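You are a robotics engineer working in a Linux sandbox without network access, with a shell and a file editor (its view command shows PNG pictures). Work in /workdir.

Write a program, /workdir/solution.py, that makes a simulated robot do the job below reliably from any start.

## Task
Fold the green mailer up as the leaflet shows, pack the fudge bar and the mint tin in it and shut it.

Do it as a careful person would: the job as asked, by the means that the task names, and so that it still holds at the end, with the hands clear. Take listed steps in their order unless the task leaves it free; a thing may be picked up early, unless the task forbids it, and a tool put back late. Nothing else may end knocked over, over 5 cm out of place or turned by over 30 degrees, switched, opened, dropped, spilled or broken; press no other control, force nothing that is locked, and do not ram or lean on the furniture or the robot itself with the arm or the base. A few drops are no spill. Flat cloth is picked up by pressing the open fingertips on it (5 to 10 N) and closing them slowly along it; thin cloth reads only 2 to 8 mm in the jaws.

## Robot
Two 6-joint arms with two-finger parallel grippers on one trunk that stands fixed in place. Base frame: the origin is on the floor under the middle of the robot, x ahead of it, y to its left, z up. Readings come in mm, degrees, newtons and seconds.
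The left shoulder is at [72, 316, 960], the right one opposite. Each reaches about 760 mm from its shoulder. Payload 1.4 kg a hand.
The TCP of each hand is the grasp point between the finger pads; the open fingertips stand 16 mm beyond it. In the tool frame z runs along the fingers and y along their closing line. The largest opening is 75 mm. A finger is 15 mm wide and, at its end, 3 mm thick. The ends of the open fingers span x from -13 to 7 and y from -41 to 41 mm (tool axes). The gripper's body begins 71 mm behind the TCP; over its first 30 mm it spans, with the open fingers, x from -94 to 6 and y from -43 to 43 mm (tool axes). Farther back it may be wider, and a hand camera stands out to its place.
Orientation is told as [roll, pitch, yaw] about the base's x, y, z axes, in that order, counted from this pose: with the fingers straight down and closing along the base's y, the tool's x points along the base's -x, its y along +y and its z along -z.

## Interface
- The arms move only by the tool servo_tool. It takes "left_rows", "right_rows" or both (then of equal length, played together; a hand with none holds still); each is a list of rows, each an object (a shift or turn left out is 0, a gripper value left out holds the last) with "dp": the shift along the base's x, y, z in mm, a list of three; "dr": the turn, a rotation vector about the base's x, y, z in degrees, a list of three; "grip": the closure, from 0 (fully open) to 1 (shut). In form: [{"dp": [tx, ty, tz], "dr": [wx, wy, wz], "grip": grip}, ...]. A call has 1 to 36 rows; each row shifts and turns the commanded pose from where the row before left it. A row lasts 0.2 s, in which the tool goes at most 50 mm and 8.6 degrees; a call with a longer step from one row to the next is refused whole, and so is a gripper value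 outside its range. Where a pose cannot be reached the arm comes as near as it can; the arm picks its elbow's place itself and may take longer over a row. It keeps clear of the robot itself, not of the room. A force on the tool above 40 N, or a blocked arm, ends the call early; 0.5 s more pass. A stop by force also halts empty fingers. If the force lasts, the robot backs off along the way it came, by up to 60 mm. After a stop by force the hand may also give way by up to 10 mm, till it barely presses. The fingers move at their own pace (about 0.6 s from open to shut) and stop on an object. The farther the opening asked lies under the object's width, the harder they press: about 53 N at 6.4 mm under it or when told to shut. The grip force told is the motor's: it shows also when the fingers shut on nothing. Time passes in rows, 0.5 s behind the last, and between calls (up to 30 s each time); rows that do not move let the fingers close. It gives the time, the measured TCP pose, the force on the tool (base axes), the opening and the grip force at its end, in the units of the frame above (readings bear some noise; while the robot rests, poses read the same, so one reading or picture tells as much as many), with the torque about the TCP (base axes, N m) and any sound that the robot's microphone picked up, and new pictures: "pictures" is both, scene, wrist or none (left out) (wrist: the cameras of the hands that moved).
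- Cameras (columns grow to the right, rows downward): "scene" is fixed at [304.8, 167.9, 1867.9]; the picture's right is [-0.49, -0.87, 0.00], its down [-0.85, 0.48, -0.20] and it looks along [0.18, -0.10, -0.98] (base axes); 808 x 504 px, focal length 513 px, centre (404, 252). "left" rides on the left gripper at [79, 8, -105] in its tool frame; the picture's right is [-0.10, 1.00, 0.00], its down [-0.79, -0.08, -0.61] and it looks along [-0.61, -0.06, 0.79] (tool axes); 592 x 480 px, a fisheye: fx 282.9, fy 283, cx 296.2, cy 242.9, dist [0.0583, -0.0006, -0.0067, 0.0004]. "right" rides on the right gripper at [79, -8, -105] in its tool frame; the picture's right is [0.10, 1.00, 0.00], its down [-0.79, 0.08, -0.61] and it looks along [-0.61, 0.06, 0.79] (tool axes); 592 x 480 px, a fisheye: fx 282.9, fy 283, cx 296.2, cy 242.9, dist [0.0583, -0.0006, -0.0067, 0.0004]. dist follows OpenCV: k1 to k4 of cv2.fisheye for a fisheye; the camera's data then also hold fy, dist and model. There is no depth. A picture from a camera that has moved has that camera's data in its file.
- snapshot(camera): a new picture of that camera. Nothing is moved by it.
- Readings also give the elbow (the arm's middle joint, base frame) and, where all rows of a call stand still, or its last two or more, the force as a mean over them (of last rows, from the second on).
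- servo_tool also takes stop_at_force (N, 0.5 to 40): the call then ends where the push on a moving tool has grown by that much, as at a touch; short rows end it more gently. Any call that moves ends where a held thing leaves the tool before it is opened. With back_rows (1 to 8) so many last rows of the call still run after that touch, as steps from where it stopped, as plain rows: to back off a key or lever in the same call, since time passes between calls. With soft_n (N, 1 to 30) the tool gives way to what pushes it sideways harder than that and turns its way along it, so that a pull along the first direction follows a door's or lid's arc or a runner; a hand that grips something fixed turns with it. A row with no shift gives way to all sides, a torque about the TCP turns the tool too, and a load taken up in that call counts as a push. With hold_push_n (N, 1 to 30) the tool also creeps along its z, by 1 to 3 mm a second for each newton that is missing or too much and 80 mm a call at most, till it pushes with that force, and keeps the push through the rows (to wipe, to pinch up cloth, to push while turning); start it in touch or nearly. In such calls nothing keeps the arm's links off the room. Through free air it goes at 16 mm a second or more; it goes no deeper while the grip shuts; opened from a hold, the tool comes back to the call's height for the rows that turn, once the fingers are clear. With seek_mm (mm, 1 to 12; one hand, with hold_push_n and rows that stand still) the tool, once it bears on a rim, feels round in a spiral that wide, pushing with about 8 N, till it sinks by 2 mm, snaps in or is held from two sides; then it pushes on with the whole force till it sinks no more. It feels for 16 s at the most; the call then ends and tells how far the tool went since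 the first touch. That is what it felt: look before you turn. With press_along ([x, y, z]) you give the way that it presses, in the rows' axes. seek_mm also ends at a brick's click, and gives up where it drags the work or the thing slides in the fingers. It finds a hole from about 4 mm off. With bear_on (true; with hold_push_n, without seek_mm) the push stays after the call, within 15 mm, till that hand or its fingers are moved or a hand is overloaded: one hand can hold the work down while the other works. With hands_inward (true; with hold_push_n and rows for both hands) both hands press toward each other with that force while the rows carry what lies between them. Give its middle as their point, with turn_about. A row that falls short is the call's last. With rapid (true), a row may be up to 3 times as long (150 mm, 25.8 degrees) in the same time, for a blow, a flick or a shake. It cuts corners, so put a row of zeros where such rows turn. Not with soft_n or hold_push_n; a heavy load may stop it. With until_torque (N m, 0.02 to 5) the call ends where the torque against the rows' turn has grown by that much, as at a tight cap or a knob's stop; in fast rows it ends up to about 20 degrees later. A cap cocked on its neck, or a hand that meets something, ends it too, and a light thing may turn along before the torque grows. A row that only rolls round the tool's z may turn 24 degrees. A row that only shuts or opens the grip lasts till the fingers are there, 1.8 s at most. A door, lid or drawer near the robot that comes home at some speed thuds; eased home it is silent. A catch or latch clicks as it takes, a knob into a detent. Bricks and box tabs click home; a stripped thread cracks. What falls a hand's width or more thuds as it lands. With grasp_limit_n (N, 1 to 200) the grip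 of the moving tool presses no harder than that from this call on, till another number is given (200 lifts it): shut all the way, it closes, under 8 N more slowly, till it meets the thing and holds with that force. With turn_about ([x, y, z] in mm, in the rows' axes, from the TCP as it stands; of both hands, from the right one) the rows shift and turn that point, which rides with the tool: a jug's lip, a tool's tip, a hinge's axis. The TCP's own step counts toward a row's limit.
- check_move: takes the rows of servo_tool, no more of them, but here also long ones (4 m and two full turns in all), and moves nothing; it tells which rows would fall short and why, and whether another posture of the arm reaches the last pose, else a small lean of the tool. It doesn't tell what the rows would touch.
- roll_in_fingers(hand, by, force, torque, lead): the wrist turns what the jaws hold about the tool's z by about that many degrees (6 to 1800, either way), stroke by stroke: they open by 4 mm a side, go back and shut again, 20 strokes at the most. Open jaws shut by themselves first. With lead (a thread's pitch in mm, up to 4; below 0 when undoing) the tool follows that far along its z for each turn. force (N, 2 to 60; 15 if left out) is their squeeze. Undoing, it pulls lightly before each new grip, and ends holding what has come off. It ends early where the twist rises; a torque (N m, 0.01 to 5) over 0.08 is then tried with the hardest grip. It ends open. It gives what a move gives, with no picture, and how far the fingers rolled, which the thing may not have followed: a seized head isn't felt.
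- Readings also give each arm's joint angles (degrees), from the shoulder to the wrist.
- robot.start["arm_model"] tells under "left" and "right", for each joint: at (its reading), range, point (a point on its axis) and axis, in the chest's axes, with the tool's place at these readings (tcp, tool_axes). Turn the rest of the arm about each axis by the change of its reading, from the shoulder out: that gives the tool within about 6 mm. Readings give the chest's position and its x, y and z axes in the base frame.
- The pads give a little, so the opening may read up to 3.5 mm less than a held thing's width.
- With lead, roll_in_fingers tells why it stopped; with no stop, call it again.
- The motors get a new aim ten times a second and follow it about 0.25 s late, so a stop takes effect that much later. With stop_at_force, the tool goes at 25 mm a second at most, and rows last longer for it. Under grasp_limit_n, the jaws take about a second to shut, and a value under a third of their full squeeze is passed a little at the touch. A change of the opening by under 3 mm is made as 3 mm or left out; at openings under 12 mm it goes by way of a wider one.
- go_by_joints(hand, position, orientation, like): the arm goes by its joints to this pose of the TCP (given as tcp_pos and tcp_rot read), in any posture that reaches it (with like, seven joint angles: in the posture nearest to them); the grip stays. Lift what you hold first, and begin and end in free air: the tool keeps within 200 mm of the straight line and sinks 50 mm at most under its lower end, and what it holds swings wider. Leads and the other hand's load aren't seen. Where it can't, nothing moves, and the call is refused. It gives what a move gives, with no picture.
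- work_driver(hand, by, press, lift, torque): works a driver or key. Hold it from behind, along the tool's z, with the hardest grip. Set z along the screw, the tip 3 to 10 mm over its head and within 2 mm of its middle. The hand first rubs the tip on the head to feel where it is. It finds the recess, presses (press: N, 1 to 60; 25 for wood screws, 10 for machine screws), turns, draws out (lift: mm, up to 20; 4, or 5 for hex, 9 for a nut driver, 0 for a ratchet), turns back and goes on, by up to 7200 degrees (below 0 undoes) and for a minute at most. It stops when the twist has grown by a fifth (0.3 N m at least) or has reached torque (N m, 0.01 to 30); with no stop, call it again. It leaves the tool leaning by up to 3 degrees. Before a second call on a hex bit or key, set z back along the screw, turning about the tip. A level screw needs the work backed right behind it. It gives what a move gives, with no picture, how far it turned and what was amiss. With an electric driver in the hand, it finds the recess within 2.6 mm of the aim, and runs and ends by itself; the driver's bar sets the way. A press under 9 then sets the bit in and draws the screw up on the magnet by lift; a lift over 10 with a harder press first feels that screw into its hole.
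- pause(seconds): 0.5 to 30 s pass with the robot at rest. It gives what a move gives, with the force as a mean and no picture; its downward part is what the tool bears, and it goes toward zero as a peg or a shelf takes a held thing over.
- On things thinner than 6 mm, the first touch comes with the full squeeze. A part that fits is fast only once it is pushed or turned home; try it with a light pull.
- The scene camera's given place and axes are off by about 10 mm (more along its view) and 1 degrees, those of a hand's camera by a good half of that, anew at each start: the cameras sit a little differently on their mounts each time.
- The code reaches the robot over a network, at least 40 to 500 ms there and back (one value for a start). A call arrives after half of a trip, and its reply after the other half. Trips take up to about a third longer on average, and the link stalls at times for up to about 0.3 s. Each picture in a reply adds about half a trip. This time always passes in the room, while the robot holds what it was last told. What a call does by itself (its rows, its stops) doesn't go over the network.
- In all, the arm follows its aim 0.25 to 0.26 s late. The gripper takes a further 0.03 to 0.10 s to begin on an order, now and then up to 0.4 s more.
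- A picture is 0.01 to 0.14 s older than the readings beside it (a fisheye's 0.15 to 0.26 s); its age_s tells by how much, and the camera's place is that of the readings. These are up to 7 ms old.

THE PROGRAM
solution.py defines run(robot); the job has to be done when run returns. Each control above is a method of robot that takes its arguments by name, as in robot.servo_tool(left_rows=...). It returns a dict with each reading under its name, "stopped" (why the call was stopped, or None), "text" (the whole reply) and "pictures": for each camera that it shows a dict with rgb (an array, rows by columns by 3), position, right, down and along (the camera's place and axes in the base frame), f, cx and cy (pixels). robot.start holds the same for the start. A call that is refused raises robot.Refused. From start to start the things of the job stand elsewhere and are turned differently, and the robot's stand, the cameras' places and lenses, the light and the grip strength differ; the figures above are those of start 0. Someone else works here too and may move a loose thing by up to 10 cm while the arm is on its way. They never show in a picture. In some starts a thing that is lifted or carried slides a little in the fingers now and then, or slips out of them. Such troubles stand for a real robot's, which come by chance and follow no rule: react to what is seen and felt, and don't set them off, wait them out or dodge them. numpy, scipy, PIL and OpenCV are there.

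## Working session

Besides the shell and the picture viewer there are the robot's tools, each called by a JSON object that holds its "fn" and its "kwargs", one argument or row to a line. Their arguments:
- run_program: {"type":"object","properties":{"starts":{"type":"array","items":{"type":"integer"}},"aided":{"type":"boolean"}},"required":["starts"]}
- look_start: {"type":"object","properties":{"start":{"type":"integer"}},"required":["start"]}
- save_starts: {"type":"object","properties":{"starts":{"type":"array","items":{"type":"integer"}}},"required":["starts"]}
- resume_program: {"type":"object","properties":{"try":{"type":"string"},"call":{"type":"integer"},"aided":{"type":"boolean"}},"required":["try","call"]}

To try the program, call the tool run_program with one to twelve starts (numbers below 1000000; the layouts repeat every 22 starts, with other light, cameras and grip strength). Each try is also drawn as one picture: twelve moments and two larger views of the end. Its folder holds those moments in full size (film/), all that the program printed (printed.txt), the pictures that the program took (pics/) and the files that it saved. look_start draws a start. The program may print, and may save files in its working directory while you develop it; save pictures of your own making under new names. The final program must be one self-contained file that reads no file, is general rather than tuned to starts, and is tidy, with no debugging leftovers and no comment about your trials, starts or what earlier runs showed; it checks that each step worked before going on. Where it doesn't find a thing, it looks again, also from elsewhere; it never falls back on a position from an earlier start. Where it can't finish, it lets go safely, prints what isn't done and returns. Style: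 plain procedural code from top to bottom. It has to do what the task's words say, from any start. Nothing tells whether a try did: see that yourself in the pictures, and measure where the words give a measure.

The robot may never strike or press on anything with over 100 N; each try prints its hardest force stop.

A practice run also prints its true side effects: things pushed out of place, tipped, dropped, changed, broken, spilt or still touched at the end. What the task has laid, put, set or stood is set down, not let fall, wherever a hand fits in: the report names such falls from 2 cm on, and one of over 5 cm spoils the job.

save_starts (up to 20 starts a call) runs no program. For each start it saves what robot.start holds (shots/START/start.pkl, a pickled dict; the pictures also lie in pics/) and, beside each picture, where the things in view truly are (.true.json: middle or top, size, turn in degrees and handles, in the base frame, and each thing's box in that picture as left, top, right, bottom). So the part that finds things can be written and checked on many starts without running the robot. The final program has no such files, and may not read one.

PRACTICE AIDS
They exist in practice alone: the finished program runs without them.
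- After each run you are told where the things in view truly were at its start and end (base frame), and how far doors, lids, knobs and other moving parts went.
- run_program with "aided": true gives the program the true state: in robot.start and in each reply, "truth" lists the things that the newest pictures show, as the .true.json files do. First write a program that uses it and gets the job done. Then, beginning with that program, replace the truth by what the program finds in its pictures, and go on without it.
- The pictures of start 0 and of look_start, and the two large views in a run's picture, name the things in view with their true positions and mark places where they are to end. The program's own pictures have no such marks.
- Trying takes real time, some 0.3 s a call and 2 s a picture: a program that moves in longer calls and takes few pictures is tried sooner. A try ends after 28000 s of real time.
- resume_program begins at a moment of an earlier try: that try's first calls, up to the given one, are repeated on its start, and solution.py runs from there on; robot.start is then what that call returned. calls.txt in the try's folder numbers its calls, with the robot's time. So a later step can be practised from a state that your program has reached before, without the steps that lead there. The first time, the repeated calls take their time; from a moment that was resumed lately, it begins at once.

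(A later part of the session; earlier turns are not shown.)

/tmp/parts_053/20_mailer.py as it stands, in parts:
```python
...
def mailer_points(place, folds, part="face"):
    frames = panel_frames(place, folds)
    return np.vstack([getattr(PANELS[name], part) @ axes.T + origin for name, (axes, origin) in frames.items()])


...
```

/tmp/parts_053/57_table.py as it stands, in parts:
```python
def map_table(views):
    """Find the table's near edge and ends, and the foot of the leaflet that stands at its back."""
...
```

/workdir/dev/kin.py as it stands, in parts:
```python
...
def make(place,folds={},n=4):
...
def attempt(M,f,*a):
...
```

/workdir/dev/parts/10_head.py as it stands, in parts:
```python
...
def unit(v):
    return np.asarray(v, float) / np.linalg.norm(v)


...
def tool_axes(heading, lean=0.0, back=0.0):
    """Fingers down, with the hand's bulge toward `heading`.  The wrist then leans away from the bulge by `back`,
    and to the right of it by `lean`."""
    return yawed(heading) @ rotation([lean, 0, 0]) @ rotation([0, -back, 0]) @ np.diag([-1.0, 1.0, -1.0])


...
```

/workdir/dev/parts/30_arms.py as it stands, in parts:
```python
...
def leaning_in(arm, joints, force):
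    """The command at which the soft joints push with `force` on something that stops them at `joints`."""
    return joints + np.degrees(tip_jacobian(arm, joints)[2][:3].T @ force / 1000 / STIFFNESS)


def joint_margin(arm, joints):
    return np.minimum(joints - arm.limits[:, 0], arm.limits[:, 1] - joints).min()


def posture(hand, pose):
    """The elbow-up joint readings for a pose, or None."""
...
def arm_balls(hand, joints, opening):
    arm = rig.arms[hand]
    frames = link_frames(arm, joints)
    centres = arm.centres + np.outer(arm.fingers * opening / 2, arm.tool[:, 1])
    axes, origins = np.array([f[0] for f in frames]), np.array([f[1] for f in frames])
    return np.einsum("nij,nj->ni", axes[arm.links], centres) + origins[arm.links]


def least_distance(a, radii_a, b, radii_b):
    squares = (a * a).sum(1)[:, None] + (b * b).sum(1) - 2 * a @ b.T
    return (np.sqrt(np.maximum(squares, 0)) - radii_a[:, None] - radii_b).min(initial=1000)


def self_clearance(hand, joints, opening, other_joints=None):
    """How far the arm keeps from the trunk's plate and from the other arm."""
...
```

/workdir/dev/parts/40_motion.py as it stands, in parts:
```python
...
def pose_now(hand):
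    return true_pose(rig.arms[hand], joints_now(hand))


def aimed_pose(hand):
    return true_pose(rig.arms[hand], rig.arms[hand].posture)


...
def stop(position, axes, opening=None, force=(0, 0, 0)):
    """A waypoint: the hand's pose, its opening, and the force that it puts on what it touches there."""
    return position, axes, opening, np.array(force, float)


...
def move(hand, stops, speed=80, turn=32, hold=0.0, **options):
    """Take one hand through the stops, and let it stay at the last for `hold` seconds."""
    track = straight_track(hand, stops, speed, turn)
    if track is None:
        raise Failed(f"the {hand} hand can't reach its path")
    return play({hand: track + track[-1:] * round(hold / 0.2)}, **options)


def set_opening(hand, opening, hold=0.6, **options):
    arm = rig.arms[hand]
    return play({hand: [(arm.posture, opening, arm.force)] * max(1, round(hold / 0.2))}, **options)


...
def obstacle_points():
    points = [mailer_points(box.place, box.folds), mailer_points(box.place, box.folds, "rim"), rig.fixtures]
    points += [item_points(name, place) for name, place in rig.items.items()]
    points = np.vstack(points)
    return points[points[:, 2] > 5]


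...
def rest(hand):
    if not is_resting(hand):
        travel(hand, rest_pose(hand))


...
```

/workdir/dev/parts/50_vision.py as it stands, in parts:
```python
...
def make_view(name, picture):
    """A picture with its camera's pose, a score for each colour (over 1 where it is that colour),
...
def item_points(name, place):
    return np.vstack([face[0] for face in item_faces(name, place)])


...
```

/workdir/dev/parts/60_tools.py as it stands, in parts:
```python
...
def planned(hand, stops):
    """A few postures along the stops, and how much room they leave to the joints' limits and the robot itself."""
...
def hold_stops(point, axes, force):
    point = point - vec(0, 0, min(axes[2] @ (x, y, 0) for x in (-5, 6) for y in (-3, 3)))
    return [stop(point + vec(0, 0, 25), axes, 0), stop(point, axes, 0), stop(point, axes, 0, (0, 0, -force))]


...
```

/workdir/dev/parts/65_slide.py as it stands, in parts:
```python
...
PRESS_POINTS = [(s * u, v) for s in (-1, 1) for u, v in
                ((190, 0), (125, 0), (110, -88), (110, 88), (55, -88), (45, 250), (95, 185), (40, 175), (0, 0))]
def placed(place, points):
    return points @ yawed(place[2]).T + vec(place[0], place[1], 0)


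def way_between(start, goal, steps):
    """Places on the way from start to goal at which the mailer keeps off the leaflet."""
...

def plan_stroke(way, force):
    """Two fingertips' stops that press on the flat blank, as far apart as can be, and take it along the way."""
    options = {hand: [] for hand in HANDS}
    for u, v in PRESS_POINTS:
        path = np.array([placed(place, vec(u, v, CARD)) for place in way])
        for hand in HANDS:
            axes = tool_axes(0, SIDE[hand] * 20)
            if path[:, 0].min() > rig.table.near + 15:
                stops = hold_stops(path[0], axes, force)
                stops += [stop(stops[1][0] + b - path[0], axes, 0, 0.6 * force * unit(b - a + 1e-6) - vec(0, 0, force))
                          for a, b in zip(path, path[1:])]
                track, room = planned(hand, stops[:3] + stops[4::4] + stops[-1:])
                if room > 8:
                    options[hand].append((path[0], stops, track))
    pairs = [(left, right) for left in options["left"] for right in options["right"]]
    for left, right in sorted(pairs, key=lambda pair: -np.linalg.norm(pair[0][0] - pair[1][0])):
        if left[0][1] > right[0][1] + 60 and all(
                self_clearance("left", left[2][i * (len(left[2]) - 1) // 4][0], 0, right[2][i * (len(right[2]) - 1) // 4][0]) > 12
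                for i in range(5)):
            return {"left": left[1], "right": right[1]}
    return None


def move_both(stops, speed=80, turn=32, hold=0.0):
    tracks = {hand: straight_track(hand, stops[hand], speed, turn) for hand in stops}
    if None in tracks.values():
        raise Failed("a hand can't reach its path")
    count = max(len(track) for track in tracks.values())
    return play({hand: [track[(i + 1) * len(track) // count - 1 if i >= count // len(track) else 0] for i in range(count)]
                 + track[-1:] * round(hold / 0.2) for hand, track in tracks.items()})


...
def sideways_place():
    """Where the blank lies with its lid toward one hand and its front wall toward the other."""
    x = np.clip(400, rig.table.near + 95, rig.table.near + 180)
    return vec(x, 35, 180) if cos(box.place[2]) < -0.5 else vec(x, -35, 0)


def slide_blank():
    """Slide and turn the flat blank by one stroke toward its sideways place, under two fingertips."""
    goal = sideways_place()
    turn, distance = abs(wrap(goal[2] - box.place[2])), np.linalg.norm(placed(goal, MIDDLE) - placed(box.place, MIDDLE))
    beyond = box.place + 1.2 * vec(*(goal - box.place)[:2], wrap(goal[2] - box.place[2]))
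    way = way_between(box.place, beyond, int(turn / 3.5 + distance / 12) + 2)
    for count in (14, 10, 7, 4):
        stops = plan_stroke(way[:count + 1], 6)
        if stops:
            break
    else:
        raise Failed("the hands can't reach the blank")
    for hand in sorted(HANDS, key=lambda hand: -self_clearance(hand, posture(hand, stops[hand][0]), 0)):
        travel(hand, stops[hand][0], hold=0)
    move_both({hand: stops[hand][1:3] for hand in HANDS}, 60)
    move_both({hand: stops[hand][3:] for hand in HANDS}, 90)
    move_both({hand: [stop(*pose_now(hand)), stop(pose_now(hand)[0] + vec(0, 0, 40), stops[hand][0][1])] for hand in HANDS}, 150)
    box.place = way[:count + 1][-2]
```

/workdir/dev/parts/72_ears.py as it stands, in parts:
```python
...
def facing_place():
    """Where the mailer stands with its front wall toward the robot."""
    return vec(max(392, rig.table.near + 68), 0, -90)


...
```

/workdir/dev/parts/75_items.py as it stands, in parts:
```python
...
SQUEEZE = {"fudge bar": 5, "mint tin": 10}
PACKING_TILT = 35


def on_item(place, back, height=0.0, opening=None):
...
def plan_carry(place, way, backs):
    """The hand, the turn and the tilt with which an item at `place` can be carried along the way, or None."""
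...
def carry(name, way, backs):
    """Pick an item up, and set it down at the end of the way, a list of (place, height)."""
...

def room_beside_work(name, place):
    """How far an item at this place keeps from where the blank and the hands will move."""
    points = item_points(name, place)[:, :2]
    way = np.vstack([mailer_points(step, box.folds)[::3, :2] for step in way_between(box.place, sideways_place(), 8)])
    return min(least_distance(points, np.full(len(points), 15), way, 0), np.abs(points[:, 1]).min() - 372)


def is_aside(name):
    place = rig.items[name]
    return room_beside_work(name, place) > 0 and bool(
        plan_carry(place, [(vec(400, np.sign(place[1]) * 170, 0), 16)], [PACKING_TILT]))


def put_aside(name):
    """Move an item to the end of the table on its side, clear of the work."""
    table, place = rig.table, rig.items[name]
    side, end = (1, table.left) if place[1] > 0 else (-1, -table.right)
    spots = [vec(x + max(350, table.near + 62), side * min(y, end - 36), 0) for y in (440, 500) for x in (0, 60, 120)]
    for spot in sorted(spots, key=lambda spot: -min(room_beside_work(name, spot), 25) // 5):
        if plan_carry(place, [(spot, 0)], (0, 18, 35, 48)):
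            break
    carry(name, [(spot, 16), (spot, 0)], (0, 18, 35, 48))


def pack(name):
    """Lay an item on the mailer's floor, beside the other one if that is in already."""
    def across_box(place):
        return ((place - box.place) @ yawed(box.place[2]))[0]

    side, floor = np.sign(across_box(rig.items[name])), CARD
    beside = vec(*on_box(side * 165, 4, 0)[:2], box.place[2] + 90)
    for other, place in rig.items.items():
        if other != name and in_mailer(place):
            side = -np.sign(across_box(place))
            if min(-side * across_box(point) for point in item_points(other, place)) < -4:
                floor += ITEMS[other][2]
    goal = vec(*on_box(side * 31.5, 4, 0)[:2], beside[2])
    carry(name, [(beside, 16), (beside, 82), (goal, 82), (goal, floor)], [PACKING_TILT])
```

```bash
cd /workdir; cat > dev/dryjob.py <<'EOF'
"""kinematic dry run of the whole job on saved starts, with every step taken as successful"""
import sys; sys.path.insert(0,'/workdir/dev')
import json,numpy as np,types,time,traceback
from kin import make,attempt
def dry(n,first=0,last=None,verbose=False):
    T=json.load(open(f'/workdir/shots/{n}/pics/000_scene.true.json'))['things']
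    for c in('left','right'): T+=json.load(open(f'/workdir/shots/{n}/pics/000_{c}.true.json'))['things']
    T={t['name']:np.array([*t['centre'][:2],t['yaw']],float) for t in T if 'yaw' in t and 'centre' in t}
    M=make(T['green mailer'],n=n); st=M.rig.robot.start
    M.map_table([M.make_view(c,st['pictures'][c]) for c in('scene','left','right')])
    M.rig.items={k:T[k] for k in M.ITEMS}
    M.take_views=lambda *a:[]; M.fit_item=lambda name,views:M.rig.items[name]; M.grip_card=lambda h,f:M.set_opening(h,0)
    M.width_now=lambda h:48 if M.rig.arms[h].opening==0 else M.rig.arms[h].opening
    seat=M.seat_tabs; M.seat_tabs=lambda h:(seat(h),True)[1]
    out=['%d near%d far%d %d..%d'%(n,M.rig.table.near,M.rig.table.far,M.rig.table.right,M.rig.table.left)]
    for i,s in list(enumerate(M.job()))[first:last]:
        for k in range(s.tries):
            if s.is_done(): break
            t=time.time(); r=attempt(M,s.action,*s.arguments)
            if 'FAIL' in r or verbose: out.append('[%d %s %s]'%(i,s.action.__name__,r))
            else: out.append('%d:j%.0f/g%.0f'%(i,min(w[0] for w in M.worst.values()),min(w[2] for w in M.worst.values())))
            if s.action==M.put_aside and 'FAIL' not in r: out.append('->%s'%M.rig.items[s.arguments[0]].round().astype(int).tolist())
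            if 'FAIL' in r: return ' '.join(out)
            for h in M.HANDS:
                r=attempt(M,M.rest,h)
                if 'FAIL' in r: out.append('[%d rest %s]'%(i,h)); return ' '.join(out)
        else:
            if not s.is_done(): out.append('[%d never done]'%i); break
    return ' '.join(out)
if __name__=='__main__':
    from multiprocessing import Pool
    a=sys.argv[1].split(':'); first,last=int(a[0] or 0),(int(a[1]) if a[1] else None)
    with Pool(2) as p:
        for r in p.starmap(dry,[(int(n),first,last) for n in sys.argv[2:]]): print(r)
EOF
time OMP_NUM_THREADS=1 python3 dev/dryjob.py : 4 14
```

```text
4 near225 far720 -540..580 0:j21/g85 ->[350, 440, 0] 1:j24/g85 ->[350, -440, 0] [2 slide_blank FAIL[1108, 1075]]
14 near181 far670 -585..525 0:j26/g46 ->[350, 440, 0] 1:j25/g45 ->[350, -440, 0] 2:j22/g27 2:j24/g46 5:j23/g47 6:j20/g35 7:j15/g11 8:j18/g5 9:j20/g24 10:j20/g24 11:j20/g26 12:j20/g26 13:j24/g26 14:j23/g26 15:j20/g49 16:j20/g49 17:j4/g59 18:j22/g78
real	0m18.589s
user	0m20.249s
sys	0m0.193s
```

```bash
cd /workdir; cat dev/parts/*.py > /tmp/all.py; sed -n '1075p;1108p' /tmp/all.py; grep -h "gauge" runs/020*/log.txt; time OMP_NUM_THREADS=1 python3 dev/dryjob.py :7 $(seq 0 19)
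```

```text
        raise Failed("a hand can't reach its path")
    move_both({hand: [stop(*pose_now(hand)), stop(pose_now(hand)[0] + vec(0, 0, 40), stops[hand][0][1])] for hand in HANDS}, 150)
gauge (array([ 328., -155.,  -65.]), array([ 334.3, -154.3,  -65.3])) 15 namespace(near=np.float64(190.0), far=np.int64(660), right=np.int64(-590), left=np.int64(535))
gauge (array([312.,  98., -96.]), array([313.7,  99. , -96.4])) 16 namespace(near=np.float64(190.0), far=np.int64(610), right=np.int64(-440), left=np.int64(695))
gauge (array([424., 114.,  94.]), array([429.4, 122.1,  95.3])) 15 namespace(near=np.float64(245.0), far=np.int64(730), right=np.int64(-525), left=np.int64(605))
0 near340 far805 -470..630 1:j23/g97 ->[402, -434, 0] 2:j18/g99 2:j22/g99 5:j12/g66 6:j20/g61
1 near170 far665 -515..560 0:j29/g24 ->[350, 440, 0] 1:j23/g85 ->[350, -440, 0] 2:j23/g27 5:j22/g38 6:j20/g34
2 near280 far755 -490..645 0:j22/g85 ->[350, 440, 0] 1:j24/g45 ->[350, -440, 0] [2 slide_blank FAIL[1108, 1075]]
3 near175 far620 -425..705 0:j23/g85 ->[350, 440, 0] 1:j23/g85 ->[350, -389, 0] 1:j27/g85 ->[350, -389, 0] 1:j27/g85 ->[350, -389, 0] [1 never done]
4 near225 far720 -540..580 0:j21/g85 ->[350, 440, 0] 1:j24/g85 ->[350, -440, 0] [2 slide_blank FAIL[1108, 1075]]
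5 near185 far665 -535..590 0:j23/g85 ->[350, 440, 0] 1:j23/g85 ->[350, -440, 0] 2:j21/g92 2:j23/g24 5:j22/g50 6:j20/g47
6 near220 far695 -545..545 0:j24/g85 ->[350, 440, 0] 1:j24/g72 ->[350, -440, 0] 2:j22/g62 2:j22/g64 5:j18/g69 6:j20/g61
7 near340 far715 -595..510 0:j28/g97 ->[402, 440, 0] 1:j25/g97 ->[402, -440, 0] 2:j22/g96 2:j22/g87 5:j13/g71 6:j20/g61
8 near230 far765 -600..515 0:j22/g85 ->[350, 440, 0] 1:j23/g85 ->[350, -440, 0] 2:j21/g1 5:j18/g66 6:j20/g61
9 near240 far725 -435..700 1:j22/g45 ->[350, -399, 0] 2:j26/g16 2:j13/g77 2:j23/g67 5:j18/g67 6:j20/g61
10 near235 far710 -485..665 0:j22/g85 ->[350, 440, 0] 1:j25/g85 ->[350, -440, 0] 2:j22/g61 2:j22/g47 5:j19/g74 6:j20/g61
11 near235 far690 -670..440 0:j26/g54 ->[350, 404, 0] 2:j24/g8 2:j22/g72 2:j23/g60 5:j18/g70 6:j20/g61
12 near280 far775 -430..685 1:j24/g85 ->[350, -394, 0] 1:j27/g85 ->[350, -394, 0] 1:j27/g85 ->[350, -394, 0] [1 never done]
13 near275 far770 -550..595 0:j21/g85 ->[350, 440, 0] 1:j24/g85 ->[350, -440, 0] 2:j24/g62 2:j22/g50 5:j19/g74 6:j20/g61
14 near181 far670 -585..525 0:j26/g46 ->[350, 440, 0] 1:j25/g45 ->[350, -440, 0] 2:j22/g27 2:j24/g46 5:j23/g47 6:j20/g35
15 near240 far700 -520..575 0:j23/g85 ->[350, 440, 0] 1:j21/g45 ->[350, -440, 0] 2:j20/g96 2:j23/g55 5:j19/g72 6:j20/g61
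16 near285 far755 -595..450 0:j25/g85 ->[350, 414, 0] 1:j22/g45 ->[350, -440, 0] 2:j21/g43 5:j18/g66 6:j20/g61
17 near285 far750 -455..635 1:j23/g85 ->[350, -419, 0] 2:j22/g97 2:j20/g95 2:j22/g70 5:j18/g67 6:j20/g61
18 near230 far730 -435..685 1:j25/g81 ->[350, -399, 0] 2:j22/g64 5:j19/g71 6:j20/g61
19 near215 far645 -605..550 0:j24/g85 ->[350, 440, 0] 1:j21/g45 ->[350, -440, 0] [2 slide_blank FAIL[1105, 446]]
real	0m40.750s
user	1m17.865s
sys	0m0.651s
```

```bash
cd /workdir; cat > /tmp/k2.py <<'EOF'
import sys; sys.path.insert(0,'/workdir/dev')
import numpy as np,types,cv2
from kin import make,attempt
im=np.full((500,2*1000,3),255,np.uint8)
for k,yaw in enumerate((0,180)):
    M=make((400,35 if yaw else -35,yaw)); M.rig.table=types.SimpleNamespace(near=250,far=700,left=600,right=-500)
    M.rig.items={'fudge bar':np.array([350,480,0.]),'mint tin':np.array([350,-480,0.])}
    M.grip_card=lambda h,f:M.set_opening(h,0); seat=M.seat_tabs; M.seat_tabs=lambda h:(seat(h),True)[1]
    play=M.play; low=[]
    def p2(tracks,**kw):
        for h,t in tracks.items():
            for j,o,f in t:
                b=M.arm_balls(h,j,o); r=M.rig.arms[h].radii; m=b[:,2]-r<22
                low.extend((x,y,np.sqrt(max(1,rr*rr-max(0,z-22)**2)),cur) for (x,y,z),rr in zip(b[m],r[m]))
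        return play(tracks,**kw)
    M.play=p2
    for cur,s in list(enumerate(M.job()))[5:13]:
        r=attempt(M,s.action,*s.arguments); print(yaw,cur,r)
        for h in M.HANDS: M.rest(h)
    for x,y,r,c in low: cv2.circle(im,(int(k*1000+500-y),int(680-x)),int(r),[(0,0,255),(0,160,0),(255,0,0),(0,160,160),(160,0,160),(160,160,0),(0,0,0),(90,90,90)][c-5],1)
    for y in range(-400,401,100): cv2.line(im,(k*1000+500-y,0),(k*1000+500-y,500),(200,200,200)); cv2.putText(im,str(y),(k*1000+480-y,495),0,0.5,(0,0,0))
    for x in range(200,700,100): cv2.line(im,(k*1000,680-x),(k*1000+990,680-x),(200,200,200)); cv2.putText(im,str(x),(k*1000,680-x),0,0.5,(0,0,0))
cv2.imwrite('/tmp/k2.png',cv2.resize(im,None,fx=0.7,fy=0.7,interpolation=cv2.INTER_AREA))
EOF
python3 /tmp/k2.py
```

```text
0 5 j18r4/g68
0 6 j20l5/g61
0 7 j21l4/g8
0 8 j20l4/g39
0 9 j20l4/g24
0 10 j20r4/g24
0 11 j20r4/g26
0 12 j20l4/g26
180 5 j18l4/g68
180 6 j20r5/g61
180 7 j21r4/g8
180 8 j20r4/g39
180 9 j20l4/g24
180 10 j20r4/g24
180 11 j20r4/g26
180 12 j20l4/g26
```

View /tmp/k2.png

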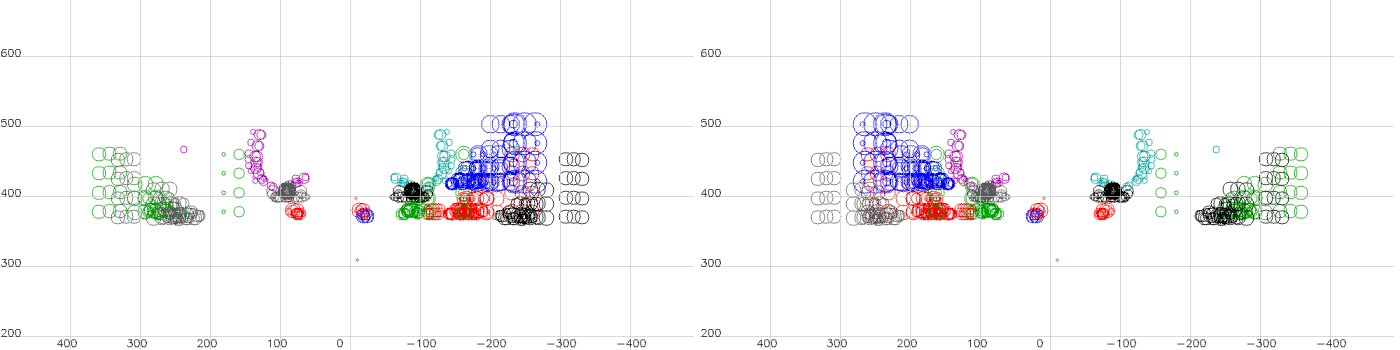

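```bash
cd /workdir; python3 - <<'EOF'
import re
p='dev/parts/75_items.py'; s=open(p).read()
a=s.index('def room_beside_work'); b=s.index('def pack(name)')
s=s[:a]+'''def room_beside_work(name, place):
    """How far an item at this place keeps from where the blank and the low parts of the hands will move."""
    points, xs = item_points(name, place)[:, :2], sorted([sideways_place()[0], facing_place()[0]])
    way = np.vstack([mailer_points(step, box.folds)[::3, :2] for step in way_between(box.place, sideways_place(), 8)])
    from_hands = np.maximum(np.abs(points[:, 1]) - 362, np.maximum(xs[0] - 60 - points[:, 0], points[:, 0] - xs[1] - 130))
    return min(least_distance(points, np.full(len(points), 15), way, 0), from_hands.min())


def parking_place(name):
    """The place toward the end of the table, on the item's side, that is most out of the way."""
    table, place = rig.table, rig.items[name]
    side, end = (1, table.left) if place[1] > 0 else (-1, -table.right)
    spots = [vec(x + max(350, table.near + 62), side * min(y, end - 32), 0) for y in (440, 500) for x in (0, 60, 120)]
    spots.sort(key=lambda spot: -(min(room_beside_work(name, spot), 25) // 5))
    return next((spot for spot in spots if plan_carry(place, [(spot, 0)], PARKING_TILTS)), spots[0])


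def is_aside(name):
    place = rig.items[name]
    if room_beside_work(name, place) > 0 and plan_carry(place, [(vec(400, np.sign(place[1]) * 170, 0), 16)], [PACKING_TILT]):
        return True
    return np.linalg.norm(parking_place(name) - place) < 18


def put_aside(name):
    spot = parking_place(name)
    carry(name, [(spot, 16), (spot, 0)], PARKING_TILTS)


'''+s[b:]
s=s.replace("PACKING_TILT = 35\n","PACKING_TILT = 35\nPARKING_TILTS = (0, 18, 35, 48)\n")
s=s.replace("return np.linalg.norm(parking_place(name) - place) < 18","return np.linalg.norm((parking_place(name) - place)[:2]) < 18 and abs(sin(place[2])) < 0.2")
open(p,'w').write(s)
p='dev/parts/65_slide.py'; s=open(p).read()
s=s.replace("""                track, room = planned(hand, stops[:3] + stops[4::4] + stops[-1:])
""","""                stops.append(stop(stops[-1][0] + vec(0, 0, 25), axes, 0))
                track, room = planned(hand, stops[:3] + stops[4:-2:4] + stops[-2:])
""")
s=s.replace("""    move_both({hand: stops[hand][3:] for hand in HANDS}, 90)
    move_both({hand: [stop(*pose_now(hand)), stop(pose_now(hand)[0] + vec(0, 0, 40), stops[hand][0][1])] for hand in HANDS}, 150)
""","""    move_both({hand: stops[hand][3:-1] for hand in HANDS}, 90)
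    move_both({hand: [stop(*pose_now(hand)), stops[hand][-1]] for hand in HANDS}, 150)
""")
open(p,'w').write(s)
EOF
cat > /tmp/k3.py <<'EOF'
import sys; sys.path.insert(0,'/workdir/dev')
import dryjob,kin,numpy as np
mk=kin.make
def make(*a,**k):
    M=mk(*a,**k); ps=M.plan_stroke; tr=M.travel
    def p(way,f):
        r=ps(way,f)
        if r: print('stroke',len(way),{h:(r[h][0][0].round(),r[h][-1][0].round()) for h in r})
        return r
    def t(h,pl,**k):
        try: tr(h,pl,**k)
        except M.Failed: print('travel fail',h,pl[0],M.aimed_pose(h)[0],M.aimed_pose(M.OTHER[h])[0],M.self_clearance(h,M.posture(h,pl),0)); raise
    M.plan_stroke=p; M.travel=t; return M
dryjob.make=make
print(dryjob.dry(int(sys.argv[1]),0,5))
EOF
python3 /tmp/k3.py 19;  time OMP_NUM_THREADS=1 python3 dev/dryjob.py :5 2 3 4 8 12
```

```text
stroke 15 {'left': (array([532.,  90.,  29.]), array([398., 161.,  29.])), 'right': (array([ 274., -134.,   29.]), array([ 403., -181.,   29.]))}
travel fail left [531.9  89.7  29. ] [290. 330. 190.] [ 290. -330.  190.] 111.89999999999998
19 near215 far645 -605..550 0:j24/g85 ->[350, 440, 0] 1:j21/g45 ->[350, -440, 0] [2 slide_blank FAIL[1106, 11]]
2 near280 far755 -490..645 0:j22/g85 ->[350, 440, 0] 1:j24/g45 ->[350, -440, 0] 2:j22/g76 2:j16/g96 2:j22/g69
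3 near175 far620 -425..705 0:j23/g85 ->[350, 440, 0] 1:j23/g85 ->[350, -393, 0] 2:j22/g22 2:j22/g40 2:j24/g24
4 near225 far720 -540..580 0:j21/g85 ->[350, 440, 0] 1:j24/g85 ->[350, -440, 0] 2:j23/g27 2:j24/g36 2:j25/g8
8 near230 far765 -600..515 0:j22/g85 ->[350, 440, 0] 1:j23/g85 ->[350, -440, 0] 2:j21/g1
12 near280 far775 -430..685 1:j24/g85 ->[350, -398, 0] 2:j22/g28 2:j21/g91 2:j23/g57
real	0m10.352s
user	0m17.875s
sys	0m0.172s
```

```bash
cd /workdir; python3 - <<'EOF'
p='dev/parts/65_slide.py'; s=open(p).read()
a=s.index('def plan_stroke'); b=s.index('def move_both')
s=s[:a]+'''def plan_stroke(way, force):
    """Two fingertips' stops that press on the flat blank, as far apart as can be, and take it along the way."""
    options, obstacles = {hand: [] for hand in HANDS}, obstacle_points()
    for u, v in PRESS_POINTS:
        path = np.array([placed(place, vec(u, v, CARD)) for place in way])
        for hand in HANDS if path[:, 0].min() > rig.table.near + 15 else ():
            arm, axes = rig.arms[hand], tool_axes(0, SIDE[hand] * 20)
            stops = hold_stops(path[0], axes, force)
            stops += [stop(stops[1][0] + b - path[0], axes, 0, 0.6 * force * unit(b - a + 1e-6) - vec(0, 0, force))
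                      for a, b in zip(path, path[1:])]
            stops.append(stop(stops[-1][0] + vec(0, 0, 25), axes, 0))
            postures = [posture(hand, place) for place in stops]
            if all(joints is not None for joints in postures):
                aims = [leaning_in(arm, joints, place[3]) for joints, place in zip(postures, stops)]
                if min(min(2 * joint_margin(arm, aim), self_clearance(hand, aim, 0),
                           least_distance(arm_balls(hand, aim, 0), arm.radii + 12, obstacles, 0)) for aim in aims) > 8:
                    options[hand].append((path[0], stops, aims))
    pairs = [(left, right) for left in options["left"] for right in options["right"] if left[0][1] > right[0][1] + 60]
    for left, right in sorted(pairs, key=lambda pair: -np.linalg.norm(pair[0][0] - pair[1][0])):
        if all(self_clearance("left", a, 0, b) > 14 for a, b in zip(left[2], right[2])):
            return {"left": left[1], "right": right[1]}
    return None


'''+s[b:]
open(p,'w').write(s)
EOF
time OMP_NUM_THREADS=1 python3 dev/dryjob.py : $(seq 0 19)
```

```text
0 near340 far805 -470..630 1:j23/g97 ->[402, -438, 0] 2:j18/g99 2:j22/g99 5:j12/g66 6:j20/g61 7:j21/g5 8:j20/g66 9:j20/g39 10:j20/g39 11:j20/g26 12:j20/g26 13:j23/g84 14:j30/g78 15:j20/g49 16:j20/g49 17:j7/g70 18:j22/g89
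1 near170 far665 -515..560 0:j29/g24 ->[350, 440, 0] 1:j23/g85 ->[350, -440, 0] 2:j23/g27 5:j22/g38 6:j20/g34 7:j15/g0 8:j19/g0 9:j20/g24 10:j20/g24 11:j20/g26 12:j20/g26 13:j24/g26 14:j24/g26 15:j20/g49 16:j20/g49 17:j4/g59 18:j22/g78
2 near280 far755 -490..645 0:j22/g85 ->[350, 440, 0] 1:j24/g45 ->[350, -440, 0] 2:j22/g76 2:j16/g96 2:j22/g69 5:j18/g67 6:j20/g61 7:j21/g8 8:j20/g39 9:j20/g24 10:j20/g24 11:j20/g26 12:j20/g26 13:j23/g26 14:j23/g26 15:j20/g49 16:j20/g49 17:j4/g59 18:j22/g79
3 near175 far620 -425..705 0:j23/g85 ->[350, 440, 0] 1:j23/g85 ->[350, -393, 0] 2:j25/g22 2:j24/g40 2:j26/g24 5:j23/g46 6:j20/g41 7:j21/g6 8:j19/g4 9:j20/g24 10:j20/g24 11:j20/g26 12:j20/g26 13:j23/g26 14:j22/g26 15:j20/g49 16:j20/g49 17:j4/g59 18:j22/g78
4 near225 far720 -540..580 0:j21/g85 ->[350, 440, 0] 1:j24/g85 ->[350, -440, 0] 2:j23/g27 2:j24/g36 2:j25/g8 5:j18/g68 6:j20/g61 7:j21/g8 8:j20/g39 9:j20/g24 10:j20/g24 11:j20/g26 12:j20/g26 13:j23/g26 14:j23/g26 15:j20/g49 16:j20/g49 17:j4/g59 18:j22/g78
5 near185 far665 -535..590 0:j23/g85 ->[350, 440, 0] 1:j23/g85 ->[350, -440, 0] 2:j24/g27 2:j23/g24 5:j22/g50 6:j20/g47 7:j21/g13 8:j19/g13 9:j20/g24 10:j20/g24 11:j20/g26 12:j20/g26 13:j23/g26 14:j23/g26 15:j20/g49 16:j20/g49 17:j4/g59 18:j22/g78
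6 near220 far695 -545..545 0:j24/g85 ->[350, 440, 0] 1:j24/g72 ->[350, -440, 0] 2:j22/g62 2:j22/g64 5:j18/g69 6:j20/g61 7:j21/g9 8:j20/g38 9:j20/g24 10:j20/g24 11:j20/g26 12:j20/g26 13:j24/g26 14:j23/g26 15:j20/g49 16:j20/g49 17:j4/g59 18:j22/g78
7 near340 far715 -595..510 0:j28/g97 ->[402, 440, 0] 1:j25/g97 ->[402, -440, 0] 2:j22/g96 2:j22/g87 5:j13/g71 6:j20/g61 7:j21/g4 8:j19/g67 9:j20/g39 10:j20/g39 11:j20/g26 12:j20/g26 13:j30/g78 14:j30/g78 15:j20/g49 16:j20/g49 17:j7/g70 18:j22/g89
8 near230 far765 -600..515 0:j22/g85 ->[350, 440, 0] 1:j23/g85 ->[350, -440, 0] 2:j20/g60 5:j18/g66 6:j20/g61 7:j21/g10 8:j20/g33 9:j20/g24 10:j20/g24 11:j20/g26 12:j20/g26 13:j23/g26 14:j23/g26 15:j20/g49 16:j20/g49 17:j4/g59 18:j22/g78
9 near240 far725 -435..700 1:j22/g45 ->[350, -403, 0] 2:j26/g16 2:j13/g77 2:j23/g67 5:j18/g67 6:j20/g61 7:j21/g8 8:j20/g39 9:j20/g24 10:j20/g24 11:j20/g26 12:j20/g26 13:j26/g68 14:j22/g26 15:j20/g49 16:j20/g49 17:j4/g59 18:j22/g79
10 near235 far710 -485..665 0:j22/g85 ->[350, 440, 0] 1:j25/g85 ->[350, -440, 0] 2:j23/g61 2:j22/g47 5:j19/g74 6:j20/g61 7:j21/g8 8:j19/g40 9:j20/g24 10:j20/g24 11:j20/g26 12:j20/g26 13:j23/g26 14:j23/g26 15:j20/g49 16:j20/g49 17:j4/g59 18:j22/g78
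11 near235 far690 -670..440 0:j26/g54 ->[350, 408, 0] 2:j23/g43 2:j22/g72 2:j23/g60 5:j18/g70 6:j20/g61 7:j21/g9 8:j20/g39 9:j20/g24 10:j20/g24 11:j20/g26 12:j20/g26 13:j23/g26 14:j22/g68 15:j20/g49 16:j20/g49 17:j4/g59 18:j22/g78
12 near280 far775 -430..685 1:j24/g85 ->[350, -398, 0] 2:j22/g28 2:j21/g91 2:j23/g57 5:j19/g72 6:j20/g61 7:j21/g9 8:j19/g38 9:j20/g24 10:j20/g24 11:j20/g26 12:j20/g26 13:j27/g68 14:j22/g26 15:j20/g49 16:j20/g49 17:j4/g59 18:j22/g79
13 near275 far770 -550..595 1:j24/g85 ->[350, -440, 0] 2:j24/g62 2:j22/g50 5:j19/g74 6:j20/g61 7:j21/g9 8:j19/g39 9:j20/g24 10:j20/g24 11:j20/g26 12:j20/g26 13:j22/g68 14:j23/g26 15:j20/g49 16:j20/g49 17:j4/g59 18:j22/g78
14 near181 far670 -585..525 0:j26/g46 ->[350, 440, 0] 1:j25/g45 ->[350, -440, 0] 2:j22/g27 2:j24/g46 5:j23/g47 6:j20/g35 7:j15/g11 8:j18/g5 9:j20/g24 10:j20/g24 11:j20/g26 12:j20/g26 13:j24/g26 14:j23/g26 15:j20/g49 16:j20/g49 17:j4/g59 18:j22/g78
15 near240 far700 -520..575 0:j23/g85 ->[350, 440, 0] 2:j24/g51 2:j23/g55 5:j19/g72 6:j20/g61 7:j21/g9 8:j20/g38 9:j20/g24 10:j20/g24 11:j20/g26 12:j20/g26 13:j24/g26 14:j22/g68 15:j20/g49 16:j20/g49 17:j4/g59 18:j22/g78
16 near285 far755 -595..450 0:j25/g85 ->[350, 418, 0] 2:j21/g43 5:j18/g66 6:j20/g61 7:j21/g10 8:j20/g31 9:j20/g24 10:j20/g24 11:j20/g26 12:j20/g26 13:j23/g26 14:j25/g68 15:j20/g49 16:j20/g49 17:j4/g59 18:j22/g79
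17 near285 far750 -455..635 1:j23/g85 ->[350, -423, 0] 2:j22/g97 2:j20/g95 2:j22/g70 5:j18/g67 6:j20/g61 7:j21/g8 8:j20/g39 9:j20/g24 10:j20/g24 11:j20/g26 12:j20/g26 13:j29/g68 14:j23/g26 15:j20/g49 16:j20/g49 17:j4/g59 18:j22/g78
18 near230 far730 -435..685 1:j25/g81 ->[350, -403, 0] 2:j22/g64 5:j19/g71 6:j20/g61 7:j21/g8 8:j19/g38 9:j20/g24 10:j20/g24 11:j20/g26 12:j20/g26 13:j28/g68 14:j23/g26 15:j20/g49 16:j20/g49 17:j4/g59 18:j22/g79
19 near215 far645 -605..550 0:j24/g85 ->[350, 440, 0] 1:j21/g45 ->[350, -440, 0] 2:j23/g50 2:j24/g62 5:j19/g71 6:j20/g61 7:j21/g9 8:j19/g36 9:j20/g24 10:j20/g24 11:j20/g26 12:j20/g26 13:j23/g26 14:j23/g26 15:j20/g49 16:j20/g49 17:j4/g59 18:j22/g78
real	2m50.774s
user	5m14.664s
sys	0m0.298s
```

```bash
cd /workdir; cat solution.py
```

```text
import sys; sys.path.insert(0,'/workdir/dev')
import driver
def run(robot):
    driver.main(robot)
```

{"fn": "run_program", "kwargs": {
  "starts": [4,10,8],
  "aided": true
}}

```text
start 4: the program ran to its end; ended at 294 s after 154 calls; force stops 0; side effects: none; picture: runs/054_start4/film.png
truly, at the start (base frame, mm): green mailer middle [424.0, 114.0, 741.0], turned 94.0 degrees; fudge bar middle [496.0, 361.0, 749.0], turned 72.0 degrees; green mailer inside top [420.0, 114.0, 743.0], turned 94.0 degrees; mint tin middle [425.0, -365.0, 749.0], turned 31.0 degrees; chocolate mousse middle [300.0, -650.0, 769.0], turned -90.0 degrees; green mailer right inner wall middle [409.0, 308.0, 741.0], turned to 0.0 degrees (shut 90.0, open 0.0); green mailer right wall top middle [412.0, 274.0, 741.0], turned to 0.0 degrees (shut 90.0, open 0.0); green mailer right back ear middle [329.0, 223.0, 741.0], turned to 0.0 degrees (shut 90.0, open 0.0); green mailer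 right lid wing middle [241.0, 207.0, 741.0], turned to 0.0 degrees (shut 90.0, open 0.0); pistachio mousse middle [300.0, -725.0, 769.0], turned -90.0 degrees; green mailer right outer wall middle [414.0, 239.0, 741.0], turned to 0.0 degrees (shut 90.0, open 0.0); green mailer right front ear middle [502.0, 235.0, 741.0], turned to -0.0 degrees (shut 90.0, open 0.0); raspberry mousse middle [300.0, -800.0, 769.0], turned -90.0 degrees; red napkin middle [491.0, -750.0, 762.0], its own corners [[414.0, -772.0, 745.0], [484.0, -844.0, 741.0], [566.0, -836.0, 772.0], [409.0, -635.0, 744.0]], 18% lying open; green mailer lid middle [250.0, 102.0, 741.0], turned to -0.0 degrees (shut 90.0, open 0.0)
truly, at the end (base frame, mm): green mailer middle [392.0, -43.0, 742.0], turned 0.0 degrees; fudge bar middle [353.0, 431.0, 749.0], turned 0.0 degrees; green mailer inside top [392.0, -39.0, 743.0], turned 0.0 degrees; mint tin middle [340.0, -444.0, 749.0], turned 1.0 degrees; green mailer tuck flap middle [392.0, 214.0, 741.0], turned to 0.0 degrees (shut 90.0, open 0.0); green mailer left lid wing middle [287.0, 131.0, 742.0], turned to 0.0 degrees (shut 90.0, open 0.0); green mailer left front ear middle [277.0, -130.0, 742.0], turned to 0.0 degrees (shut 90.0, open 0.0); green mailer lid middle [392.0, 131.0, 742.0], turned to -0.0 degrees (shut 90.0, open 0.0); green mailer front wall middle [392.0, -131.0, 742.0], turned to -0.0 degrees (shut 90.0, open 0.0); green mailer left back ear middle [277.0, 43.0, 742.0], turned to 0.0 degrees (shut 90.0, open 0.0); green mailer right lid wing middle [497.0, 131.0, 742.0], turned to 0.0 degrees (shut 90.0, open 0.0); green mailer left outer wall middle [267.0, -43.0, 742.0], turned to -0.0 degrees (shut 90.0, open 0.0); green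 mailer left wall top middle [232.0, -43.0, 741.0], turned to -0.0 degrees (shut 90.0, open 0.0); green mailer back wall middle [392.0, 45.0, 742.0], turned to -0.0 degrees (shut 90.0, open 0.0); chocolate mousse middle [300.0, -650.0, 769.0], turned -90.0 degrees; green mailer left inner wall middle [198.0, -43.0, 741.0], turned to 0.0 degrees (shut 90.0, open 0.0)
truly, parts that move: green mailer right inner wall turns from 90 (shut) to 0 (open) degrees: 0 at the start, 0 to 0.1 on the way, 0.1 at the end; green mailer right wall top turns from 90 (shut) to 0 (open) degrees: 0 at the start, 0 to 0 on the way, 0 at the end; green mailer right back ear turns from 90 (shut) to 0 (open) degrees: 0 at the start, 0 to 0 on the way, 0 at the end; green mailer right lid wing turns from 90 (shut) to 0 (open) degrees: 0 at the start, 0 to 0 on the way, 0 at the end; green mailer right outer wall turns from 90 (shut) to 0 (open) degrees: 0 at the start, 0 to 0 on the way, 0 at the end; green mailer right front ear turns from 90 (shut) to 0 (open) degrees: -0 at the start, -0 to -0 on the way, 0 at the end; green mailer lid turns from 90 (shut) to 0 (open) degrees: -0 at the start, -0 to -0 on the way, -0 at the end; green mailer back wall turns from 90 (shut) to 0 (open) degrees: -0 at the start, -0 to -0 on the way, -0 at the end
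Stopped: the mailer doesn't look as it should. Not done: laying the blank out, putting the fudge bar aside, putting the mint tin aside, starting the front wall, folding the back wall up, folding the front wall up, turning the mailer, folding the left ears in, folding the right ears in, rolling the right wall in, rolling the left wall in, packing the fudge bar, packing the mint tin, folding the right wing, folding the left wing, folding the tuck, shutting the lid

start 10: the program ran to its end; ended at 298 s after 173 calls; force stops 0; side effects: none; picture: runs/054_start10/film.png
truly, at the start (base frame, mm): green mailer middle [370.0, 43.0, 741.0], turned -87.0 degrees; fudge bar middle [411.0, 405.0, 749.0], turned 73.0 degrees; green mailer inside top [374.0, 44.0, 743.0], turned -87.0 degrees; mint tin middle [389.0, -255.0, 749.0], turned -39.0 degrees; green mailer right front ear middle [290.0, -76.0, 741.0], turned to -0.0 degrees (shut 90.0, open 0.0); green mailer front wall middle [283.0, 39.0, 741.0], turned to 0.0 degrees (shut 90.0, open 0.0); green mailer right outer wall middle [377.0, -81.0, 741.0], turned to -0.0 degrees (shut 90.0, open 0.0); green mailer right wall top middle [379.0, -116.0, 741.0], turned to 0.0 degrees (shut 90.0, open 0.0); green mailer right inner wall middle [381.0, -150.0, 741.0], turned to 0.0 degrees (shut 90.0, open 0.0); green mailer right back ear middle [463.0, -67.0, 741.0], turned to 0.0 degrees (shut 90.0, open 0.0); green mailer left front ear middle [278.0, 154.0, 741.0], turned to -0.0 degrees (shut 90.0, open 0.0); green mailer left inner wall middle [360.0, 237.0, 741.0], turned to 0.0 degrees (shut 90.0, open 0.0); green mailer back wall middle [459.0, 48.0, 741.0], turned to -0.0 degrees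 (shut 90.0, open 0.0); green mailer left outer wall middle [364.0, 168.0, 741.0], turned to -0.0 degrees (shut 90.0, open 0.0); green mailer left wall top middle [362.0, 203.0, 741.0], turned to 0.0 degrees (shut 90.0, open 0.0); green mailer right lid wing middle [551.0, -53.0, 741.0], turned to 0.0 degrees (shut 90.0, open 0.0)
truly, at the end (base frame, mm): green mailer middle [394.0, -42.0, 745.0], turned -4.0 degrees; fudge bar middle [411.0, 405.0, 749.0], turned 73.0 degrees; green mailer inside top [394.0, -38.0, 747.0], turned -4.0 degrees; mint tin middle [353.0, -441.0, 749.0], turned -1.0 degrees; green mailer tuck flap middle [411.0, 214.0, 742.0], turned to -0.0 degrees (shut 90.0, open 0.0); green mailer left lid wing middle [301.0, 139.0, 742.0], turned to 0.1 degrees (shut 90.0, open 0.0); green mailer left front ear middle [274.0, -117.0, 763.0], turned to 0.0 degrees (shut 90.0, open 0.0); green mailer front wall middle [388.0, -126.0, 764.0], turned to 23.9 degrees (shut 90.0, open 0.0); green mailer lid middle [406.0, 132.0, 742.0], turned to 0.0 degrees (shut 90.0, open 0.0); chocolate mousse middle [300.0, -600.0, 769.0], turned -90.0 degrees; green mailer right front ear middle [503.0, -133.0, 763.0], turned to -0.0 degrees (shut 90.0, open 0.0); green mailer left back ear middle [285.0, 52.0, 742.0], turned to 0.1 degrees (shut 90.0, open 0.0); green mailer right lid wing middle [511.0, 125.0, 742.0], turned to 0.0 degrees (shut 90.0, open 0.0); green mailer left outer wall middle [269.0, -34.0, 746.0], turned to 0.5 degrees (shut 90.0, open 0.0); green mailer back wall middle [400.0, 46.0, 742.0], turned to 3.8 degrees (shut 90.0, open 0.0); green mailer left wall top middle [235.0, -32.0, 746.0], turned to -0.0 degrees (shut 90.0, open 0.0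)
truly, parts that move: green mailer right front ear turns from 90 (shut) to 0 (open) degrees: -0 at the start, -0 to -0 on the way, -0 at the end; green mailer front wall turns from 90 (shut) to 0 (open) degrees: 0 at the start, 0 to 49.8 on the way, 23.9 at the end; green mailer right outer wall turns from 90 (shut) to 0 (open) degrees: -0 at the start, -0 to 0.5 on the way, 0.4 at the end; green mailer right wall top turns from 90 (shut) to 0 (open) degrees: 0 at the start, -0.1 to 0 on the way, -0.1 at the end; green mailer right inner wall turns from 90 (shut) to 0 (open) degrees: 0 at the start, 0 to 0.1 on the way, 0.1 at the end; green mailer right back ear turns from 90 (shut) to 0 (open) degrees: 0 at the start, 0 to 0 on the way, 0 at the end; green mailer left front ear turns from 90 (shut) to 0 (open) degrees: -0 at the start, -0 to -0 on the way, 0 at the end; green mailer left inner wall turns from 90 (shut) to 0 (open) degrees: 0 at the start, 0 to 0 on the way, -0 at the end
Stopped: starting the front wall didn't work. Not done: starting the front wall, folding the back wall up, folding the front wall up, turning the mailer, folding the left ears in, folding the right ears in, rolling the right wall in, rolling the left wall in, packing the fudge bar, packing the mint tin, folding the right wing, folding the left wing, folding the tuck, shutting the lid

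start 8: the program ran to its end; ended at 258 s after 150 calls; force stops 0; side effects: none; picture: runs/054_start8/film.png
truly, at the start (base frame, mm): green mailer middle [483.0, -111.0, 741.0], turned -1.0 degrees; fudge bar middle [448.0, 249.0, 749.0], turned -77.0 degrees; green mailer inside top [483.0, -107.0, 743.0], turned -1.0 degrees; mint tin middle [318.0, -384.0, 749.0], turned -94.0 degrees; green mailer left front ear middle [367.0, -196.0, 741.0], turned to -0.0 degrees (shut 90.0, open 0.0); green mailer left wall top middle [323.0, -108.0, 741.0], turned to 0.0 degrees (shut 90.0, open 0.0); green mailer left inner wall middle [289.0, -108.0, 741.0], turned to 0.0 degrees (shut 90.0, open 0.0); green mailer left outer wall middle [358.0, -109.0, 741.0], turned to -0.0 degrees (shut 90.0, open 0.0); green mailer front wall middle [482.0, -199.0, 741.0], turned to 0.0 degrees (shut 90.0, open 0.0); green mailer left back ear middle [369.0, -23.0, 741.0], turned to 0.0 degrees (shut 90.0, open 0.0); green mailer back wall middle [484.0, -23.0, 741.0], turned to -0.0 degrees (shut 90.0, open 0.0); green mailer right front ear middle [597.0, -199.0, 741.0], turned to -0.0 degrees (shut 90.0, open 0.0); green mailer left lid wing middle [381.0, 65.0, 741.0], turned to 0.0 degrees (shut 90.0, open 0.0); green mailer right outer wall middle [608.0, -113.0, 741.0], turned to -0.0 degrees (shut 90.0, open 0.0); green mailer lid middle [486.0, 63.0, 741.0], turned to -0.0 degrees (shut 90.0, open 0.0); green mailer right wall top middle [643.0, -114.0, 741.0], turned to 0.0 degrees (shut 90.0, open 0.0)
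truly, at the end (base frame, mm): green mailer middle [411.0, -39.0, 745.0], turned 3.0 degrees; fudge bar middle [347.0, 439.0, 749.0], turned 0.0 degrees; green mailer inside top [411.0, -34.0, 747.0], turned 3.0 degrees; mint tin middle [345.0, -439.0, 749.0], turned 0.0 degrees; green mailer tuck flap middle [399.0, 218.0, 742.0], turned to -0.0 degrees (shut 90.0, open 0.0); green mailer left front ear middle [300.0, -127.0, 763.0], turned to 0.0 degrees (shut 90.0, open 0.0); green mailer left lid wing middle [298.0, 131.0, 742.0], turned to 0.1 degrees (shut 90.0, open 0.0); green mailer front wall middle [415.0, -123.0, 763.0], turned to 23.1 degrees (shut 90.0, open 0.0); green mailer lid middle [403.0, 136.0, 742.0], turned to 0.1 degrees (shut 90.0, open 0.0); green mailer left outer wall middle [286.0, -44.0, 746.0], turned to 0.5 degrees (shut 90.0, open 0.0); green mailer left wall top middle [251.0, -46.0, 746.0], turned to -0.0 degrees (shut 90.0, open 0.0); green mailer left inner wall middle [217.0, -47.0, 746.0], turned to -0.0 degrees (shut 90.0, open 0.0); green mailer left back ear middle [292.0, 43.0, 742.0], turned to 0.1 degrees (shut 90.0, open 0.0); green mailer right lid wing middle [508.0, 141.0, 742.0], turned to 0.1 degrees (shut 90.0, open 0.0); green mailer back wall middle [407.0, 49.0, 742.0], turned to 3.8 degrees (shut 90.0, open 0.0); green mailer right front ear middle [529.0, -116.0, 763.0], turned to 0.0 degrees (shut 90.0, open 0.0)
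truly, parts that move: green mailer left front ear turns from 90 (shut) to 0 (open) degrees: -0 at the start, -0 to -0 on the way, 0 at the end; green mailer left wall top turns from 90 (shut) to 0 (open) degrees: 0 at the start, 0 to 0 on the way, -0 at the end; green mailer left inner wall turns from 90 (shut) to 0 (open) degrees: 0 at the start, 0 to 0 on the way, -0 at the end; green mailer left outer wall turns from 90 (shut) to 0 (open) degrees: -0 at the start, -0 to 0.6 on the way, 0.5 at the end; green mailer front wall turns from 90 (shut) to 0 (open) degrees: 0 at the start, 0 to 50.3 on the way, 23.1 at the end; green mailer left back ear turns from 90 (shut) to 0 (open) degrees: 0 at the start, 0 to 0.1 on the way, 0.1 at the end; green mailer back wall turns from 90 (shut) to 0 (open) degrees: -0 at the start, -0 to 27.2 on the way, 3.8 at the end; green mailer right front ear turns from 90 (shut) to 0 (open) degrees: -0 at the start, -0 to -0 on the way, 0 at the end
Stopped: starting the front wall didn't work. Not done: starting the front wall, folding the back wall up, folding the front wall up, turning the mailer, folding the left ears in, folding the right ears in, rolling the right wall in, rolling the left wall in, packing the fudge bar, packing the mint tin, folding the right wing, folding the left wing, folding the tuck, shutting the lid
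```

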